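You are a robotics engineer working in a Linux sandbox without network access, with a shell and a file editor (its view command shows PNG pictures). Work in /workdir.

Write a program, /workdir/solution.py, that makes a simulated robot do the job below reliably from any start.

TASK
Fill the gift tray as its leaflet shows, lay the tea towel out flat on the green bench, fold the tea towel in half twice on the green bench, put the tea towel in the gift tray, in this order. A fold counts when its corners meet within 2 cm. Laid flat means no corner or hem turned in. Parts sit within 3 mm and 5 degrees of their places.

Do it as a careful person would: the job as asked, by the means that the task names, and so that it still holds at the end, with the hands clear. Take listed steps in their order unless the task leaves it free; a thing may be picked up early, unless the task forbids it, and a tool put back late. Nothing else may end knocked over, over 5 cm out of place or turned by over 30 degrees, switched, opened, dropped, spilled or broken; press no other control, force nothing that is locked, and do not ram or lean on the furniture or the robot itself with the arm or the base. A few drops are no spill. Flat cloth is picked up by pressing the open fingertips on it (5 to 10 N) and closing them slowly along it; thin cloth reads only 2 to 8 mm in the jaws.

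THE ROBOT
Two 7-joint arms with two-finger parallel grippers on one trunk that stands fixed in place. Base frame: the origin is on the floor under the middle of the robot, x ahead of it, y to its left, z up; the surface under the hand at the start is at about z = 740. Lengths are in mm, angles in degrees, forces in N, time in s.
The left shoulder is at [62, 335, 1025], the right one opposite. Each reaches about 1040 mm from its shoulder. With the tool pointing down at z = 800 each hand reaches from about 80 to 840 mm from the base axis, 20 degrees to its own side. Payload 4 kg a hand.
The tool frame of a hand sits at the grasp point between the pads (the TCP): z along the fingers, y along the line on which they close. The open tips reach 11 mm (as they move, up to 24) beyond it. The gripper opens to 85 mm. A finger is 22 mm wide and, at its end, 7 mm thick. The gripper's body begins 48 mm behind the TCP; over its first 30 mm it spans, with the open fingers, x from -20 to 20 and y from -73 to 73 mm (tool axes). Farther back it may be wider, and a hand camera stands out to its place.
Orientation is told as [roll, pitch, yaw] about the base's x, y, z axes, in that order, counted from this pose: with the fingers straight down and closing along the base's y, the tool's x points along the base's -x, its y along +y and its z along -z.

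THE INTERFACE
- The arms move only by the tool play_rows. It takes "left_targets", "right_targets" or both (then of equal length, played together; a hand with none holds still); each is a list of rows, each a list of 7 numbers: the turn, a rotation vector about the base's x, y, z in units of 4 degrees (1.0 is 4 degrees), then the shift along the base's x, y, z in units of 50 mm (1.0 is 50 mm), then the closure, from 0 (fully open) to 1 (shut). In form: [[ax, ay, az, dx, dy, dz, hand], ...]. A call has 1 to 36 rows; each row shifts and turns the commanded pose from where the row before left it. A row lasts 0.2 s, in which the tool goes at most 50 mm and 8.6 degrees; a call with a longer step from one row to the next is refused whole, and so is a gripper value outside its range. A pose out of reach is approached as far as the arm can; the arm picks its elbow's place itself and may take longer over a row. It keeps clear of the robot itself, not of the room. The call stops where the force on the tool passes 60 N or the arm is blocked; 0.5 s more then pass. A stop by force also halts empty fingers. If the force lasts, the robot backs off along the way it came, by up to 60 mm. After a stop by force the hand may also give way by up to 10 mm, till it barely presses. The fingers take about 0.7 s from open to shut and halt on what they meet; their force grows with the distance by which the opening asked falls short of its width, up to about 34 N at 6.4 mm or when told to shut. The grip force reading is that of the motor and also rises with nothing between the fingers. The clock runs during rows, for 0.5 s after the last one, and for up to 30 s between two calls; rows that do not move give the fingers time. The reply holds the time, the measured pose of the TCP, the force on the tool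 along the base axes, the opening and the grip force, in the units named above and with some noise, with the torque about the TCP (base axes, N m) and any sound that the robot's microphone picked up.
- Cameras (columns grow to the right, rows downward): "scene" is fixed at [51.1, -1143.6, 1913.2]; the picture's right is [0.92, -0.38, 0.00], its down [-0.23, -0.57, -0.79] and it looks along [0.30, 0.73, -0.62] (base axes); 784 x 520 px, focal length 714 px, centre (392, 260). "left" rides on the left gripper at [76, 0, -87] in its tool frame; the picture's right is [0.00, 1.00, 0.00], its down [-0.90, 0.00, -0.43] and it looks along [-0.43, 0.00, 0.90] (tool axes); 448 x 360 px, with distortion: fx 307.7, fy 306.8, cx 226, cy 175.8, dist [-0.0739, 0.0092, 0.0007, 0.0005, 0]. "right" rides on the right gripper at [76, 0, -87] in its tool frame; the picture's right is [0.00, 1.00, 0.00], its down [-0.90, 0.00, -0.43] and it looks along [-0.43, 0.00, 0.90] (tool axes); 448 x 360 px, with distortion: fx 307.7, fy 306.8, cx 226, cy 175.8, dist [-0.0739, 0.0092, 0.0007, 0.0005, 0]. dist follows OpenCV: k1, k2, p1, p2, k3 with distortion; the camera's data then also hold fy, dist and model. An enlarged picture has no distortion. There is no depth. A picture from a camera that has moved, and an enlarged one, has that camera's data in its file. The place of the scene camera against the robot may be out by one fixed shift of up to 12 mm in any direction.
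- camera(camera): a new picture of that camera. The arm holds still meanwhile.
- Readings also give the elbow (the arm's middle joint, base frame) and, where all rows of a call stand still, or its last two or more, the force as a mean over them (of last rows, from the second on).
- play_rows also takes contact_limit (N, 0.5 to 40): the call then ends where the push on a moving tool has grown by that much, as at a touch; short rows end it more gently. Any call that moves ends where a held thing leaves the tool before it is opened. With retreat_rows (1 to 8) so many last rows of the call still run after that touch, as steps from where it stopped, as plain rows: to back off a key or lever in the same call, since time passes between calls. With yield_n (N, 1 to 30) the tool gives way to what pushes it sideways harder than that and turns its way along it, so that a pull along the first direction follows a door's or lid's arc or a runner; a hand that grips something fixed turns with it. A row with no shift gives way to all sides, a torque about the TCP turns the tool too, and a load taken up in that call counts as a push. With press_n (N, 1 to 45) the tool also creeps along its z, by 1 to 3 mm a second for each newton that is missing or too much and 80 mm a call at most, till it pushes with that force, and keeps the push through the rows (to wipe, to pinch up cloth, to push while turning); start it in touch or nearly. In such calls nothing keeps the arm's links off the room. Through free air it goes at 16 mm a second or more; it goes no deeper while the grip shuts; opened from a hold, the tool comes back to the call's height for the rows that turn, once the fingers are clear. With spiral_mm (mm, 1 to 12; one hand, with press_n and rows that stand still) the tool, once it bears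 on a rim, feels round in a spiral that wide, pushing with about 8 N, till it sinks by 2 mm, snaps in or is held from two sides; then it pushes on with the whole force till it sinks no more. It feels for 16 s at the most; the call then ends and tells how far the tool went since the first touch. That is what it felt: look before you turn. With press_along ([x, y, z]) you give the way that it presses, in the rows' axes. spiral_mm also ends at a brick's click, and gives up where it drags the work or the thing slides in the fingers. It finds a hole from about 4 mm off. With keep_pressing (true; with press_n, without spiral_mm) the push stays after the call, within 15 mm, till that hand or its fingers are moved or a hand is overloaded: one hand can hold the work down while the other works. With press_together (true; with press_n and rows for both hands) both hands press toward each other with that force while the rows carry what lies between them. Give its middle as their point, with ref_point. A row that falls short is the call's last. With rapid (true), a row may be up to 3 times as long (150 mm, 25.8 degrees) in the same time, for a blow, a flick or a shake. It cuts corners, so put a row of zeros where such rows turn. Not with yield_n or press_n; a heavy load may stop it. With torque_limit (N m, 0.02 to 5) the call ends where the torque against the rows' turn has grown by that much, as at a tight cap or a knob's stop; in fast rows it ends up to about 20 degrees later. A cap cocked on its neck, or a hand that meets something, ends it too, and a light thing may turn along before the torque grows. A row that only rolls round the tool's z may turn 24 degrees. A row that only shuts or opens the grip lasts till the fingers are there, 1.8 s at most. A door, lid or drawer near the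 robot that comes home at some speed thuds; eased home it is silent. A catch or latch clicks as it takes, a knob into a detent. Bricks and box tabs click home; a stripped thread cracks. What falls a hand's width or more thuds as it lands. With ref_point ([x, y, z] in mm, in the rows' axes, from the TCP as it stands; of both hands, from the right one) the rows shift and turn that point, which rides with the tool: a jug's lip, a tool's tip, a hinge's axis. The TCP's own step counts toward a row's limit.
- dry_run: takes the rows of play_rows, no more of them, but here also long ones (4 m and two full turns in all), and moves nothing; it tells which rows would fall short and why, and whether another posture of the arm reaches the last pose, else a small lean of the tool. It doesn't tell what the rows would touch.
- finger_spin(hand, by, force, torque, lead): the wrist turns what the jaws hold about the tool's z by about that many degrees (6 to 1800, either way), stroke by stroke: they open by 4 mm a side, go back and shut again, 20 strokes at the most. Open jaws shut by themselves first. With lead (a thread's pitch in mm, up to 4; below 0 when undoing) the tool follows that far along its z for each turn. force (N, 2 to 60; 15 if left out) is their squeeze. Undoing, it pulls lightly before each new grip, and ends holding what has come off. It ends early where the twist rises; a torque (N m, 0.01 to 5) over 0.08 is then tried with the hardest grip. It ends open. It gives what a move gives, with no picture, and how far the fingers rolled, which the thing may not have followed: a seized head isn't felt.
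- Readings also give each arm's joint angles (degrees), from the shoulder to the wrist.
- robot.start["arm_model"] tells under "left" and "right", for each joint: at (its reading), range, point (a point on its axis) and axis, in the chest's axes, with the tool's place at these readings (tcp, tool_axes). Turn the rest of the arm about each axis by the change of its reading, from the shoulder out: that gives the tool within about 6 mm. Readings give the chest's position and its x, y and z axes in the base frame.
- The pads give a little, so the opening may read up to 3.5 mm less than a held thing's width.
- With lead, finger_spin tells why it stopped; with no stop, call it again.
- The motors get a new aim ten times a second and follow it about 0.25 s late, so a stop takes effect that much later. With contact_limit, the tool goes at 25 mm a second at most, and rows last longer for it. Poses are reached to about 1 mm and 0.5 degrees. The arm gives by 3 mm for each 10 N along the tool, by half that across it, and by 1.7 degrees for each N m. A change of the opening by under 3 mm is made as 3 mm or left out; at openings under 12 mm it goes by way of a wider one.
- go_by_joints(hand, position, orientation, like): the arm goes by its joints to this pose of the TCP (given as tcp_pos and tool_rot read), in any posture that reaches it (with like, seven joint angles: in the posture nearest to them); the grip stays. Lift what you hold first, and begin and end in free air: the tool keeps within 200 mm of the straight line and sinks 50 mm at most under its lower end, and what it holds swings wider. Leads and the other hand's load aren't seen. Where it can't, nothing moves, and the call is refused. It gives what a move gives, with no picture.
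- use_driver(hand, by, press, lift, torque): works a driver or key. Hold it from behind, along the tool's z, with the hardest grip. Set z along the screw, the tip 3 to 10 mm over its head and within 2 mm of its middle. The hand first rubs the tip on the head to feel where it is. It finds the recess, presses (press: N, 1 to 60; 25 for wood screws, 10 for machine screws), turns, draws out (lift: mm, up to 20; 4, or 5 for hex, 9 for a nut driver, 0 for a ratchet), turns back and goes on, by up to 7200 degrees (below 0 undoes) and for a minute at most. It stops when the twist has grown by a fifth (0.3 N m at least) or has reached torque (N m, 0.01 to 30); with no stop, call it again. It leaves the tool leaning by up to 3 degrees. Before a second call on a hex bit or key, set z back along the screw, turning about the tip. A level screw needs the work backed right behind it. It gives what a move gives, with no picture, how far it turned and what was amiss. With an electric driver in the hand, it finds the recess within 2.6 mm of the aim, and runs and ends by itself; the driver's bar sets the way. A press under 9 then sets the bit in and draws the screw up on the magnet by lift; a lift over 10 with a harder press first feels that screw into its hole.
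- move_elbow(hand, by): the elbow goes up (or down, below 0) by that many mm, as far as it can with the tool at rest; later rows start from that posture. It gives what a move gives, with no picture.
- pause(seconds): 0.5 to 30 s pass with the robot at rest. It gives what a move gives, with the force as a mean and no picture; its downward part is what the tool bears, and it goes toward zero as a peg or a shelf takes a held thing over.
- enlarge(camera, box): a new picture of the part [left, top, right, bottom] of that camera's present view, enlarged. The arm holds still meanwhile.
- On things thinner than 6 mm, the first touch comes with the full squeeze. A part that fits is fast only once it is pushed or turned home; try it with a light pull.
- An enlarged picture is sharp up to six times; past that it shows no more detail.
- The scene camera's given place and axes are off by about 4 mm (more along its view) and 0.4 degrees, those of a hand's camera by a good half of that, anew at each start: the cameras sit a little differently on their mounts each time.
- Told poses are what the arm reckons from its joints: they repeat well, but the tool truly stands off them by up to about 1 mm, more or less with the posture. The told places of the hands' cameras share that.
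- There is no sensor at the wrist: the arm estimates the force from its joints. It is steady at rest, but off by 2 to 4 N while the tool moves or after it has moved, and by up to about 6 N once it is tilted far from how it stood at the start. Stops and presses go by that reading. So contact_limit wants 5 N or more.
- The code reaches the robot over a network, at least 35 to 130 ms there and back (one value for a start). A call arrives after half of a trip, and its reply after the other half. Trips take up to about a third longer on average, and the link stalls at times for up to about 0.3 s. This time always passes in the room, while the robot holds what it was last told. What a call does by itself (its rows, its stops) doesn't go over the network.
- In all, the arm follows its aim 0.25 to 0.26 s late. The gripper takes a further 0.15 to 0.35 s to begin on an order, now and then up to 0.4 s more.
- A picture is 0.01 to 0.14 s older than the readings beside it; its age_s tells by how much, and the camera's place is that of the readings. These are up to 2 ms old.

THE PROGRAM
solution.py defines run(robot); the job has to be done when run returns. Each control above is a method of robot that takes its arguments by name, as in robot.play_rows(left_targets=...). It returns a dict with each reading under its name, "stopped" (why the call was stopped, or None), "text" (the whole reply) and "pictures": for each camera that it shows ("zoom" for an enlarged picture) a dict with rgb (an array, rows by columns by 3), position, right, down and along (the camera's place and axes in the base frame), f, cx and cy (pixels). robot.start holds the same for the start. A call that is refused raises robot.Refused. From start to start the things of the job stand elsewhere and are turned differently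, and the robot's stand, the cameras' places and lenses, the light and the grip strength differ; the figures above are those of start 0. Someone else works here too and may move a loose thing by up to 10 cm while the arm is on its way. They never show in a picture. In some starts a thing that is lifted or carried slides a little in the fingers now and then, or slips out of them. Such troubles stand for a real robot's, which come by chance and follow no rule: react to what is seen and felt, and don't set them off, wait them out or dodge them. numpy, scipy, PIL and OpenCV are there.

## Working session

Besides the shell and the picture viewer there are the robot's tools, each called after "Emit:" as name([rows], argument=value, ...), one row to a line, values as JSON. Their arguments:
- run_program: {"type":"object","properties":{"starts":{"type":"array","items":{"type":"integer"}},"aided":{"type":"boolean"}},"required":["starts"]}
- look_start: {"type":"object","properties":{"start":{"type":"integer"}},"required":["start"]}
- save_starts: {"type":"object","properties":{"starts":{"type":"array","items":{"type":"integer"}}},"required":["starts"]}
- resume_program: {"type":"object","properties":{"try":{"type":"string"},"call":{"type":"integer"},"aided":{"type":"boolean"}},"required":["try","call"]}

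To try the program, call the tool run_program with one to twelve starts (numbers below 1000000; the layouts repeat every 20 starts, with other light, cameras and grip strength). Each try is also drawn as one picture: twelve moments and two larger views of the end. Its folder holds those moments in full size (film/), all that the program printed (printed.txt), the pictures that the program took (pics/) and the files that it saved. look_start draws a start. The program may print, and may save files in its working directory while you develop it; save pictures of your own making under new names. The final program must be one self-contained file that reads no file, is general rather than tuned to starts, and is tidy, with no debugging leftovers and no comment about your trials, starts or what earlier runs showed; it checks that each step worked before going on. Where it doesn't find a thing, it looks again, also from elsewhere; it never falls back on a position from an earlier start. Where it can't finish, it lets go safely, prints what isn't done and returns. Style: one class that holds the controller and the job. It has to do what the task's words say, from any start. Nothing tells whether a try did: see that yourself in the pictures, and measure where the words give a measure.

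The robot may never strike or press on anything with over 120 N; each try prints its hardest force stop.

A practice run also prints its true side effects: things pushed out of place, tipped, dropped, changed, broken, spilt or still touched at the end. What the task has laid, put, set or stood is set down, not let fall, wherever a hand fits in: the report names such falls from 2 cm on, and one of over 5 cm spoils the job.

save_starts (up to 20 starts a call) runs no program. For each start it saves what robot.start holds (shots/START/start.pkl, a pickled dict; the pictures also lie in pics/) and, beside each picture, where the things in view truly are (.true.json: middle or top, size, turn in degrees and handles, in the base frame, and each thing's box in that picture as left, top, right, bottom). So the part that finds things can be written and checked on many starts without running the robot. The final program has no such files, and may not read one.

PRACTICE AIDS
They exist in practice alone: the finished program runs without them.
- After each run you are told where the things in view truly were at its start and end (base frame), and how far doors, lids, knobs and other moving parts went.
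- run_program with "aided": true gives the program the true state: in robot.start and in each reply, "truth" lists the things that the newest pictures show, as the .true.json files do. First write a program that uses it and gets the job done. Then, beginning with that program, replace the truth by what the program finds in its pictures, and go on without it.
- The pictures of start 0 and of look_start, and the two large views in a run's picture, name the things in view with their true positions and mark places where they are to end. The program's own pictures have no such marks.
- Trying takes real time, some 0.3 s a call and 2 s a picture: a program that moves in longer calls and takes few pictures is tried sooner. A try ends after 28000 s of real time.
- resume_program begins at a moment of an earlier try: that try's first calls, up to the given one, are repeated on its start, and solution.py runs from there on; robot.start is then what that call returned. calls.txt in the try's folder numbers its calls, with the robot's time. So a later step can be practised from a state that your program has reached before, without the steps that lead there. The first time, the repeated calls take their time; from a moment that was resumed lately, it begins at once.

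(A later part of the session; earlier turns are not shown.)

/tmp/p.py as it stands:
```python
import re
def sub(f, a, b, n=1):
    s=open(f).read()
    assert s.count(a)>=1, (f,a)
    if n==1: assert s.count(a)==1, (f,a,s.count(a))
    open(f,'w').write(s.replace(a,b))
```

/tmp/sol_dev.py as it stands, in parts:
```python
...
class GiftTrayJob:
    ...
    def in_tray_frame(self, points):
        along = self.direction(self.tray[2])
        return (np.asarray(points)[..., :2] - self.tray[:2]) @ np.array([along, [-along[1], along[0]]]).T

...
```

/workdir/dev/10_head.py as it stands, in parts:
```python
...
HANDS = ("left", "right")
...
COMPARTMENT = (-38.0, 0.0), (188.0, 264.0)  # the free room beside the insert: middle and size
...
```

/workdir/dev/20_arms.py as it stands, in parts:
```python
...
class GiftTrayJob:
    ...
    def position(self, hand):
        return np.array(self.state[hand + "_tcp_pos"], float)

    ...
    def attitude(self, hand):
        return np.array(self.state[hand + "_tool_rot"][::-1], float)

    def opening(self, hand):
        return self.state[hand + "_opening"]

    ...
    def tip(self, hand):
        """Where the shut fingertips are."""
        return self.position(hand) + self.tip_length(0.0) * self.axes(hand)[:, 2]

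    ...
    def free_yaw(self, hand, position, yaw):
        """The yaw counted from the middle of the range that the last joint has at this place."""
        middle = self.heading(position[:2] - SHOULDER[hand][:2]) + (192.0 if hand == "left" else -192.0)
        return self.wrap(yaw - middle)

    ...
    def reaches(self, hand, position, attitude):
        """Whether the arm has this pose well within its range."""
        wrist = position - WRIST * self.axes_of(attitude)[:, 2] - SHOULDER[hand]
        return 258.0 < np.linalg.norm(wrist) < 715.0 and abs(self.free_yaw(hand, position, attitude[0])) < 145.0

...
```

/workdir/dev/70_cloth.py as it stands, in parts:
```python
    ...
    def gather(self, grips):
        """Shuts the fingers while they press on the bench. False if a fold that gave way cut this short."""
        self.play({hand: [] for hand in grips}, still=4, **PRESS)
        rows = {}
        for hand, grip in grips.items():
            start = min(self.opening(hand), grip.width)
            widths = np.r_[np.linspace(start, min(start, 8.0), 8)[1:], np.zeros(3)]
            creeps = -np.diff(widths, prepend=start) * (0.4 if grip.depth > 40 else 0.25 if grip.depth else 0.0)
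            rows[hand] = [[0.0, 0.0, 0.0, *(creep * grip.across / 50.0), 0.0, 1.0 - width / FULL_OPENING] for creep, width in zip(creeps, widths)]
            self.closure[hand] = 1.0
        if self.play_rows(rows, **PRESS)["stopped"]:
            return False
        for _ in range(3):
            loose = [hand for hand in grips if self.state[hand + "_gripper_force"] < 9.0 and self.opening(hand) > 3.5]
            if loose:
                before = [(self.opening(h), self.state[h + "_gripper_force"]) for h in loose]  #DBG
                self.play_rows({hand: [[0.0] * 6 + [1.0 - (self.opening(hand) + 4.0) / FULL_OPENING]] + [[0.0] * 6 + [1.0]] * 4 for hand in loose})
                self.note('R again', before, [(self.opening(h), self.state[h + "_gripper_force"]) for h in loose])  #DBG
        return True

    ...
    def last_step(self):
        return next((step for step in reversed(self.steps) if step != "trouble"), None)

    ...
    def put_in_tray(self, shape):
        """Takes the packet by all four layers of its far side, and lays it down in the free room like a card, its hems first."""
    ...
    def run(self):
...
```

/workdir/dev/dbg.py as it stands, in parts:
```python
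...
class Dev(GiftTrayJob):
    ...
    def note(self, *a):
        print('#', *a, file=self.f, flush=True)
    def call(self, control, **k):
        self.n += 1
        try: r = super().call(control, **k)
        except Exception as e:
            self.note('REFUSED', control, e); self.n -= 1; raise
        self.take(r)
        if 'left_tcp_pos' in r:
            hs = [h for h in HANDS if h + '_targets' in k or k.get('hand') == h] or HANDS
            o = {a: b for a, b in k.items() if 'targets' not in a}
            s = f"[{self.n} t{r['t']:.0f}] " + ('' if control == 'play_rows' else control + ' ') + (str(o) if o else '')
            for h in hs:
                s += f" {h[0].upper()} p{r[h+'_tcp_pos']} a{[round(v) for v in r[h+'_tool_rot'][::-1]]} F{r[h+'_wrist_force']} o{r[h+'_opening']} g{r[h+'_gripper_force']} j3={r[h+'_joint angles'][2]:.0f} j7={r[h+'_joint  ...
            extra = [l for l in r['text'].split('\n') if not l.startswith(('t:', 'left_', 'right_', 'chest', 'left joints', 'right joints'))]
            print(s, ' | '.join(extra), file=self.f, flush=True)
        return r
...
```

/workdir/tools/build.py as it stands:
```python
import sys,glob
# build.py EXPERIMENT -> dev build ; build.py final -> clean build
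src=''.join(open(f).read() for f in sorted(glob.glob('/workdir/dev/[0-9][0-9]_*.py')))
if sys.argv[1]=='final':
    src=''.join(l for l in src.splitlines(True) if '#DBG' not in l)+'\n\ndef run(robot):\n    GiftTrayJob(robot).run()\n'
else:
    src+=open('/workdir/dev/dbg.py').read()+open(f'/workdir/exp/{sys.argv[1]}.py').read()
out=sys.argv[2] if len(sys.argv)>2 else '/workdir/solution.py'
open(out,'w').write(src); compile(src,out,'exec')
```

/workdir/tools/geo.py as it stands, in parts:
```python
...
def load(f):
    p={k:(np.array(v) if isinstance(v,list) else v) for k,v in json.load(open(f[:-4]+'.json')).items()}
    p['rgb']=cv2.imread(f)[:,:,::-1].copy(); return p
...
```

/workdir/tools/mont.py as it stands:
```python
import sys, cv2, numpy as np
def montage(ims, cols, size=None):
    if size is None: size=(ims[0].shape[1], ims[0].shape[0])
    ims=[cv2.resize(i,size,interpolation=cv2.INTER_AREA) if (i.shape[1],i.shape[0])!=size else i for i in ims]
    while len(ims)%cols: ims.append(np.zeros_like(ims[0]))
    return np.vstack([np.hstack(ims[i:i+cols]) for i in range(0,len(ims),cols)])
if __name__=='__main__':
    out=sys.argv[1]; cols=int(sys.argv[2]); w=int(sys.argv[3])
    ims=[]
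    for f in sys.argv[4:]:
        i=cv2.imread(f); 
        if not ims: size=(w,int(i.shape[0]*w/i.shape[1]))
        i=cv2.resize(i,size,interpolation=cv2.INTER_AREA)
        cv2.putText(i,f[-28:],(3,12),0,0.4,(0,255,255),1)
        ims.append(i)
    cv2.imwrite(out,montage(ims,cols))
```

Emit:
resume_program(try="015_start7", call=294, aided=true)

```text
start 7: the program ran to its end; ended at 593 s after 132 calls; force stops 0; side effects: none; picture: runs/091_start7/film.png
truly, at the start (base frame, mm): gift tray middle [419.0, 304.0, 755.0], turned -96.0 degrees; candle tin middle [538.0, 96.0, 761.0], turned -69.0 degrees; match jar middle [608.0, 135.0, 769.0], turned -74.0 degrees; beeswax votive middle [452.0, 69.0, 765.0], turned 117.0 degrees; tin lid middle [286.0, 15.0, 746.0], turned -87.0 degrees; jar cork middle [370.0, 39.0, 751.0], turned 32.0 degrees; tea towel middle [380.0, -123.0, 761.0], its own corners [[476.0, -21.0, 751.0], [485.0, -76.0, 746.0], [312.0, -248.0, 741.0], [407.0, -42.0, 762.0]], 21% lying open; green bench top [588.0, -244.0, 740.0], turned -90.0 degrees; gift tray top [422.0, 342.0, 744.0], turned -96.0 degrees; gift tray leaflet middle [761.0, 136.0, 873.0], turned -94.0 degrees
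truly, at the end (base frame, mm): gift tray middle [419.0, 304.0, 755.0], turned -96.0 degrees; match jar middle [406.0, 209.0, 777.0], turned -74.0 degrees; beeswax votive middle [325.0, 217.0, 773.0], turned 117.0 degrees; tin lid middle [491.0, 201.0, 787.0], turned -87.0 degrees; jar cork middle [406.0, 209.0, 808.0], turned 32.0 degrees; tea towel middle [505.0, -130.0, 757.0], its own corners [[569.0, -168.0, 784.0], [588.0, -152.0, 768.0], [582.0, -182.0, 748.0], [528.0, -89.0, 741.0]], 17% lying open; green bench top [588.0, -244.0, 740.0], turned -90.0 degrees; gift tray top [423.0, 342.0, 744.0], turned -96.0 degrees; yellow t-shirt middle [472.0, -568.0, 775.0], its own corners (two of the hem, then the upper outer ends) [[392.0, -564.0, 743.0], [468.0, -546.0, 742.0], [490.0, -667.0, 741.0], [412.0, -496.0, 743.0]], the middle of its top edge [565.0, -621.0, 742.0], 17% lying open; gift tray leaflet middle [761.0, 136.0, 873.0], turned -94.0 degrees
trying again: the towel's end does not lie on the bench
```

```bash
cd /workdir; grep "^# R\|real time" runs/091_start7/log.txt | cut -c1-230 | head -40; ls runs/091_start7/*.jpg | sed 's/.*\///' | tr '\n' ' '
```

```text
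# R view TRUE [[301,116,741],[584,106,747],[586,-319,741],[297,-315,741]] open 0.98 top 750 d [283,289,431,425,520,510]
# R folded? 0 [432. 289. 435. 289.] gaps [8. 7. 2. 3.] 1.007 [1.0, 1.0, 1.0, 1.0]
# R folded? 0 [432. 289. 435. 289.] gaps [8. 7. 2. 3.] 1.007 [1.0, 1.0, 1.0, 1.0]
# R STATE 4 378 folds s0 ['diagonal', 'hem']
# R ironed 12 [70.0, 69.6] [[559, 71, 792], [560, -281, 793]] TRUE [[301,114,741],[589,114,747],[601,-318,741],[307,-319,741]] open 1.0 top 748 d [288,294,433,432,526,517]
# R view TRUE [[301,114,741],[589,114,747],[601,-318,741],[307,-319,741]] open 1.0 top 748 d [288,294,433,432,526,517]
# R folded? 0 [434. 291. 436. 291.] gaps [5. 2. 1. 2.] 1.01 [1.0, 1.0, 1.0, 1.0]
# R folded? 0 [434. 291. 436. 291.] gaps [5. 2. 1. 2.] 1.01 [1.0, 1.0, 1.0, 1.0]
# R STATE 16 394 folds 0 ['diagonal', 'hem', 'smooth']
# R again [(7.9, 3.9)] [(2.9, 6.2)]
# R pinched 27 [2.9, 2.4] [[576, 98, 742], [321, 94, 741]] TRUE [[304,94,756],[580,98,756],[603,-311,741],[308,-313,741]] open 0.97 top 758 d [276,295,407,410,504,493]
# R stretched 255 31 [] [] TRUE [[390,-210,1214],[390,64,1214],[402,95,785],[373,-193,779]] open 0.05 top 1217 d [274,290,436,430,527,506]
# R meet [[363.0, 93.0], [365.0, -203.0]] [-81.  12.] [-81.   7.]
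# R meet [[361.0, 94.0], [365.0, -205.0]] [-26.   4.] [-25.  -5.]
# R down mates [361.  94.] [ 365. -205.] 45 [2.9, 1.9] [[387, 70, 747], [390, -184, 746]] TRUE [[390,-201,762],[386,72,761],[356,92,748],[365,-203,747]] open 0.51 top 764 d [273,295,29,38,295,276]
# R free 49 [42.0, 42.0] [[366, 70, 804], [370, -184, 805]] TRUE [[373,-201,743],[373,84,751],[356,92,747],[365,-204,741]] open 0.51 top 757 d [285,296,9,19,294,288]
# R view TRUE [[373,-201,743],[373,84,751],[356,92,747],[365,-204,741]] open 0.51 top 757 d [285,296,9,19,294,288]
# R folded? 1 [297. 217. 301. 212.] gaps [2. 2. 2. 1.] 1.015 [0.96, 0.97, 0.97, 0.98]
# R folded? 1 [297. 217. 301. 212.] gaps [2. 2. 2. 1.] 1.015 [0.96, 0.97, 0.97, 0.98]
# R STATE 53 452 folds s1 ['hem', 'smooth', 'fold']
# R pinned 58 [0.0] [[567, -183, 742]] TRUE [[374,-201,743],[373,84,751],[356,92,746],[366,-205,741]] open 0.51 top 757 d [285,297,9,19,294,289]
# R lifted 62 [0.0] [[363, -184, 800]] TRUE [[374,-202,745],[372,83,751],[355,91,746],[367,-205,743]] open 0.5 top 755 d [285,296,8,19,294,288]
# R pinned 67 [0.0] [[561, 79, 742]] TRUE [[374,-199,744],[376,86,751],[359,94,745],[367,-203,743]] open 0.5 top 753 d [285,297,8,20,293,289]
# R lifted 71 [0.0] [[351, 72, 802]] TRUE [[374,-199,744],[367,90,750],[359,95,742],[367,-203,743]] open 0.5 top 754 d [289,298,8,12,294,293]
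# R view TRUE [[374,-199,744],[367,90,750],[359,95,742],[367,-203,743]] open 0.5 top 754 d [289,298,8,12,294,293]
# R folded? 1 [297. 216. 298. 211.] gaps [2. 1. 3. 2.] 1.016 [0.98, 0.99, 0.98, 0.99]
# R folded? 1 [297. 216. 298. 211.] gaps [2. 1. 3. 2.] 1.016 [0.98, 0.99, 0.98, 0.99]
# R STATE 75 480 folds 1 ['smooth', 'fold', 'press']
# R pinched 85 [12.8, 7.6] [[385, -161, 742], [562, -157, 742]] TRUE [[376,-167,753],[365,83,750],[357,88,742],[375,-161,751]] open 0.46 top 762 d [250,250,6,12,256,244]
# R meet [[356.0, 97.0], [574.0, 108.0]] [-0. 58.] [-3. 66.]
# R meet [[355.0, 97.0], [574.0, 107.0]] [-1. 12.] [-1. 12.]
# R down mates [355.  97.] [574. 107.] 98 [13.2, 5.2] [[380, 51, 755], [554, 59, 756]] TRUE [[371,51,768],[364,94,750],[356,98,742],[476,-81,745]] open 0.28 top 773 d [47,216,170,12,56,208]
# R free 102 [21.6, 22.1] [[379, 71, 817], [553, 79, 817]] TRUE [[368,94,753],[365,94,751],[356,98,742],[476,-81,745]] open 0.28 top 770 d [4,216,206,13,17,207]
# R view TRUE [[368,94,753],[365,94,751],[356,98,742],[476,-81,745]] open 0.28 top 770 d [4,216,206,13,17,207]
# R folded? 2 [169. 217. 146. 222.] gaps [ 1.  4.  3. 21.] 1.021 [0.87, 0.9, 0.98, 0.6]
# R folded? 2 [169. 217. 146. 222.] gaps [ 1.  4.  3. 21.] 1.021 [0.87, 0.9, 0.98, 0.6]
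# R STATE 106 521 folds -1 ['fold', 'press', 'fold']
# R again [(8.8, 2.7)] [(4.8, 5.5)]
# R again [(4.8, 5.5)] [(3.6, 25.1)]
# R pinched 117 [3.6] [[391, 69, 744]] TRUE [[378,100,761],[371,88,766],[380,103,757],[466,-78,746]] open 0.25 top 771 d [15,201,199,20,5,192]
001_shape.jpg 002_ironed.jpg 003_ironed.jpg 004_shape.jpg 005_corner.jpg 006_corner.jpg 007_pinched.jpg 008_pinched.jpg 009_corner.jpg 010_corner.jpg 011_corner.jpg 012_corner.jpg 013_down.jpg 014_down.jpg 015_free.jpg 016_free.jpg 017_shape.jpg 018_pinned.jpg 019_lifted.jpg 020_pinned.jpg 021_lifted.jpg 022_shape.jpg 023_corner.jpg 024_corner.jpg 025_pinched.jpg 026_pinched.jpg 027_corner.jpg 028_corner.jpg 029_corner.jpg 030_corner.jpg 031_down.jpg 032_down.jpg 033_free.jpg 034_free.jpg 035_shape.jpg 036_corner.jpg 037_shape.jpg 038_shape.jpg 
```

```bash
cd /workdir; r=runs/091_start7; python3 tools/mont.py /tmp/a.png 4 380 $r/022* $r/023*jpg $r/025* $r/026* $r/027*jpg $r/031* $r/035*jpg $r/018* 2>/dev/null || python3 tools/mont.py /tmp/a.png 4 380 $r/022*jpg $r/023*jpg $r/025* $r/026* $r/027*jpg $r/031* $r/035*jpg $r/018*; grep -A16 "STATE 75" $r/log.txt | cut -c1-250 | tail -11
```

```text
# corner [ 576.9 -202.7] [ 583.  -201.6] true minus seen [[-209.0, 3.0, 4.0], [-216.0, -1.0, 3.0]]
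[80 t492]  L p[384.2 -182.6 794.0] a[0 0 3] F[0.2 1.3 0.4] o60.0 g0.0 j3=-16 j7=112 ey=59 R p[561.3 -183.6 793.4] a[-180 0 -3] F[-1.3 -1.0 1.1] o60.4 g0.0 j3=-38 j7=-41 ey=-380 
[81 t494]  L p[383.7 -182.5 764.1] a[1 0 3] F[0.6 -0.8 0.4] o60.0 g0.1 j3=-16 j7=110 ey=52 R p[560.9 -182.0 763.7] a[-180 0 -3] F[-2.0 -0.3 -0.1] o60.4 g0.0 j3=-36 j7=-43 ey=-371 
[82 t495] {'press_n': 8, 'press_along': [0.0, 0.0, -1.0]} L p[383.7 -184.2 759.8] a[0 0 3] F[-0.5 0.3 6.9] o60.8 g1.4 j3=-16 j7=110 ey=50 R p[561.3 -182.5 759.4] a[-180 0 -2] F[-2.4 -1.9 10.0] o61.6 g3.0 j3=-35 j7=-43 ey=-368 
[83 t497] {'press_n': 8, 'press_along': [0.0, 0.0, -1.0]} L p[384.5 -161.6 765.8] a[0 0 2] F[1.6 -0.6 7.9] o12.8 g22.6 j3=-16 j7=111 ey=67 R p[561.9 -158.7 765.7] a[-180 0 -3] F[-2.2 -3.3 8.4] o7.6 g16.6 j3=-35 j7=-45 ey=-353 
# saved 025_pinched
# saved 026_pinched
# R pinched 85 [12.8, 7.6] [[385, -161, 742], [562, -157, 742]] TRUE [[376,-167,753],[365,83,750],[357,88,742],[375,-161,751]] open 0.46 top 762 d [250,250,6,12,256,244]
[86 t499]  L p[383.3 -141.0 807.2] a[0 0 1] F[2.2 -1.1 -0.6] o12.8 g22.3 j3=-18 j7=112 ey=99 R p[560.6 -140.1 809.3] a[-180 0 0] F[-2.8 -1.8 1.4] o5.2 g24.4 j3=-36 j7=-45 ey=-331 
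[87 t501]  L p[383.0 -105.3 850.3] a[0 0 -5] F[3.4 -0.5 -0.3] o12.8 g23.0 j3=-22 j7=116 ey=160 R p[560.4 -106.2 850.0] a[180 0 5] F[-0.4 -1.7 0.0] o5.2 g24.6 j3=-34 j7=-49 ey=-286 
[88 t502]  L p[382.1 -51.0 866.1] a[0 0 -13] F[0.3 -1.1 0.5] o12.8 g23.3 j3=-28 j7=124 ey=234 R p[559.0 -51.6 864.5] a[180 0 13] F[-0.4 -1.3 -1.0] o5.2 g25.2 j3=-31 j7=-53 ey=-213 
```

View /tmp/a.png

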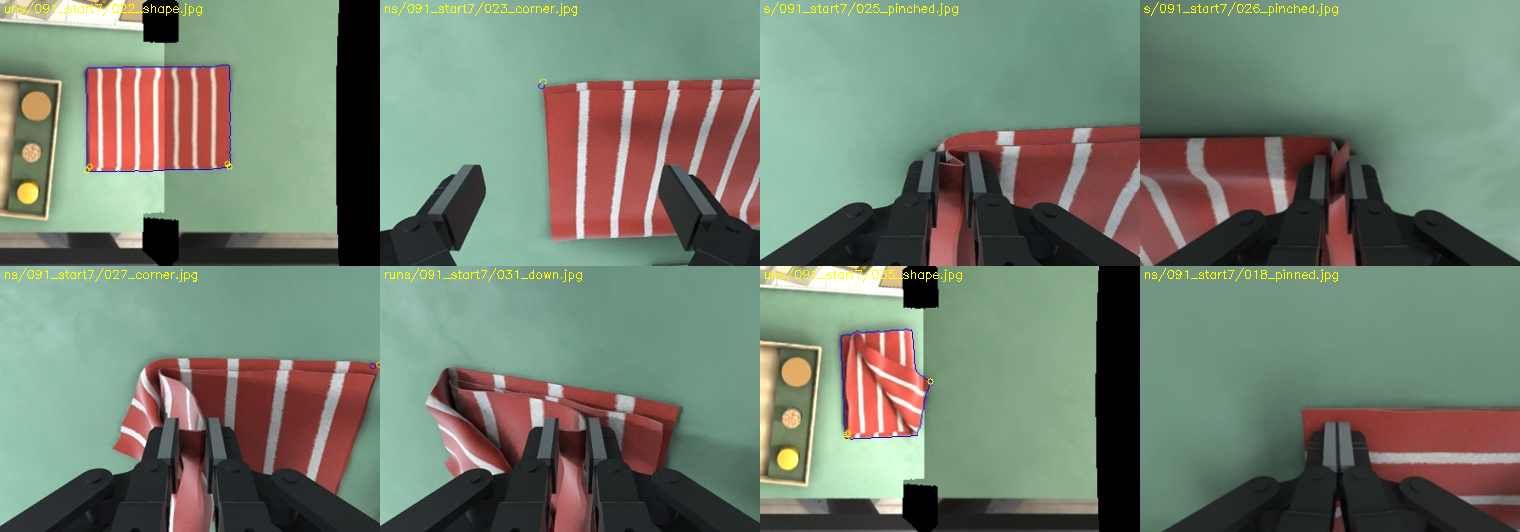

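```bash
cd /workdir; cat > /tmp/e2.py <<'EOF'
exec(open('/tmp/p.py').read())
C='dev/70_cloth.py'
sub(C,'''            loose = [hand for hand in grips if self.state[hand + "_gripper_force"] < 9.0 and self.opening(hand) > 3.5]
''','''            loose = [hand for hand, grip in grips.items() if self.state[hand + "_gripper_force"] < 9.0 and self.opening(hand) > 3.5
                     or grip.square and self.opening(hand) > 0.2 * grip.depth]
''')
sub(C,'''        """Shuts the fingers while they press on the bench. False if a fold that gave way cut this short."""''','''        """Shuts the fingers while they press on the bench, and again if they stall. False if a fold that gave way cut this short."""''')
EOF
python3 /tmp/e2.py; python3 tools/build.py final /tmp/fin.py; cat > /tmp/mock.py <<'EOF'
import sys,pickle,numpy as np
sys.path.insert(0,'/tmp'); import fin
from fin import *
np.set_printoptions(precision=0,suppress=True)
class R:
    class Refused(Exception): pass
    def __init__(s):
        s.s={'t':0,'stopped':None}
        for h,y,yaw in(('left',125,-90),('right',-255,90)):
            s.s.update({h+'_tcp_pos':[450,y,1120],h+'_tool_rot':[0,8,yaw],h+'_opening':85,h+'_gripper_force':0,h+'_joint angles':[0,0,0,0,0,0,-90]})
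        s.start=dict(s.s)
    def play_rows(s,**k):
        for h in HANDS:
            for r in k.get(h+'_targets',[]):
                assert np.linalg.norm(r[3:6])<=1.001 and np.linalg.norm(r[:3])*4<=8.61,r
                s.s[h+'_tcp_pos']=list(np.array(s.s[h+'_tcp_pos'])+50*np.array(r[3:6]))
                s.s[h+'_tool_rot']=list((Rotation.from_rotvec(4*np.array(r[:3]),degrees=True)*Rotation.from_euler('xyz',s.s[h+'_tool_rot'],degrees=True)).as_euler('xyz',degrees=True))
                s.s[h+'_opening']=max(85*(1-r[6]),7); s.s[h+'_gripper_force']=25*(r[6]==1)
                if h=='left':
                    p=np.array(s.s[h+'_tcp_pos']); s.s[h+'_joint angles']=[0,0,0,0,0,0,-j.free_yaw(h,p,s.s[h+'_tool_rot'][2])]
        if 'left_targets' in k:
            j.state=dict(s.s); print(len(k['left_targets']),j.tip('left'),j.attitude('left'),round(s.s['left_opening']),j.reaches('left',j.position('left'),j.attitude('left')),(j.in_tray_frame(j.tip('left')[:2])-COMPARTMENT[0]))
        return dict(s.s)
    def move_elbow(s,**k): return dict(s.s)
j=GiftTrayJob(R()); d,_=pickle.load(open('/workdir/cache_7.pkl','rb')); j.__dict__.update(d)
c=np.array([[356,98.],[574,107],[578,-40],[360,-50]])
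j.squared=lambda s:c; j.find_corner=lambda h,g,r:g; j.cloth_at=lambda h,p:False; j.lies_in_tray=lambda:True
print(j.tray); print(j.put_in_tray(None))
EOF
python3 /tmp/mock.py; cat > exp/all.py <<'EOF'
def experiment(j):
    real=j.view_towel
    class Stop(Exception): pass
    def view():
        late=time.time()-j.t0
        if late>2800 or late>2200 and j.last_step() not in ('fold','press','smooth'): raise Stop()
        return real()
    j.view_towel=view
    spread=j.spread_out
    def spread_out(shape):
        if time.time()-j.t0>2100: raise Stop()
        return spread(shape)
    j.spread_out=spread_out
    try: j.run()
    except Stop: pass
    j.note('R END',j.true_line())
EOF
python3 tools/build.py all
```

```text
[420. 302. 264.]
23 [544.  51. 946.] [92.  0.  4.] 85 True [275. 149.]
5 [544.  51. 838.] [92. -0.  4.] 85 True [275. 149.]
4 [544.  51. 763.] [92. -0.  4.] 82 True [275. 149.]
3 [544.  51. 733.] [92. -0.  4.] 82 True [275. 149.]
4 [544.  51. 733.] [92. -0.  4.] 82 True [275. 149.]
10 [511.  50. 733.] [92. -0.  4.] 7 True [279. 117.]
3 [506.  50. 775.] [92.  0.  0.] 7 True [280. 112.]
2 [486.  50. 788.] [92.  0.  0.] 7 True [282.  92.]
5 [456.  49. 854.] [ 92.  -0. -10.] 7 True [286.  62.]
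10 [ 394.   47. 1002.] [ 92.   0. -15.] 7 True [294.   1.]
13 [ 338.  364. 1002.] [ 84.   0. -10.] 7 True [-15. -88.]
8 [338. 364. 912.] [ 84.   0. -10.] 7 True [-15. -88.]
2 [352. 363. 886.] [ 84.   0. -10.] 7 True [-15. -74.]
3 [393. 358. 868.] [ 84.   0. -10.] 7 True [-15. -33.]
4 [434. 354. 829.] [84.  0. -8.] 7 True [-15.   9.]
3 [455. 352. 784.] [84.  0. -4.] 7 True [-15.  30.]
5 [474. 350. 752.] [84.  0.  0.] 7 True [-15.  48.]
3 [474. 350. 752.] [84.  0.  0.] 7 True [-15.  48.]
9 [498. 347. 747.] [84.  0.  0.] 56 True [-15.  73.]
3 [498. 347. 807.] [84.  0.  0.] 56 True [-15.  73.]
True
```

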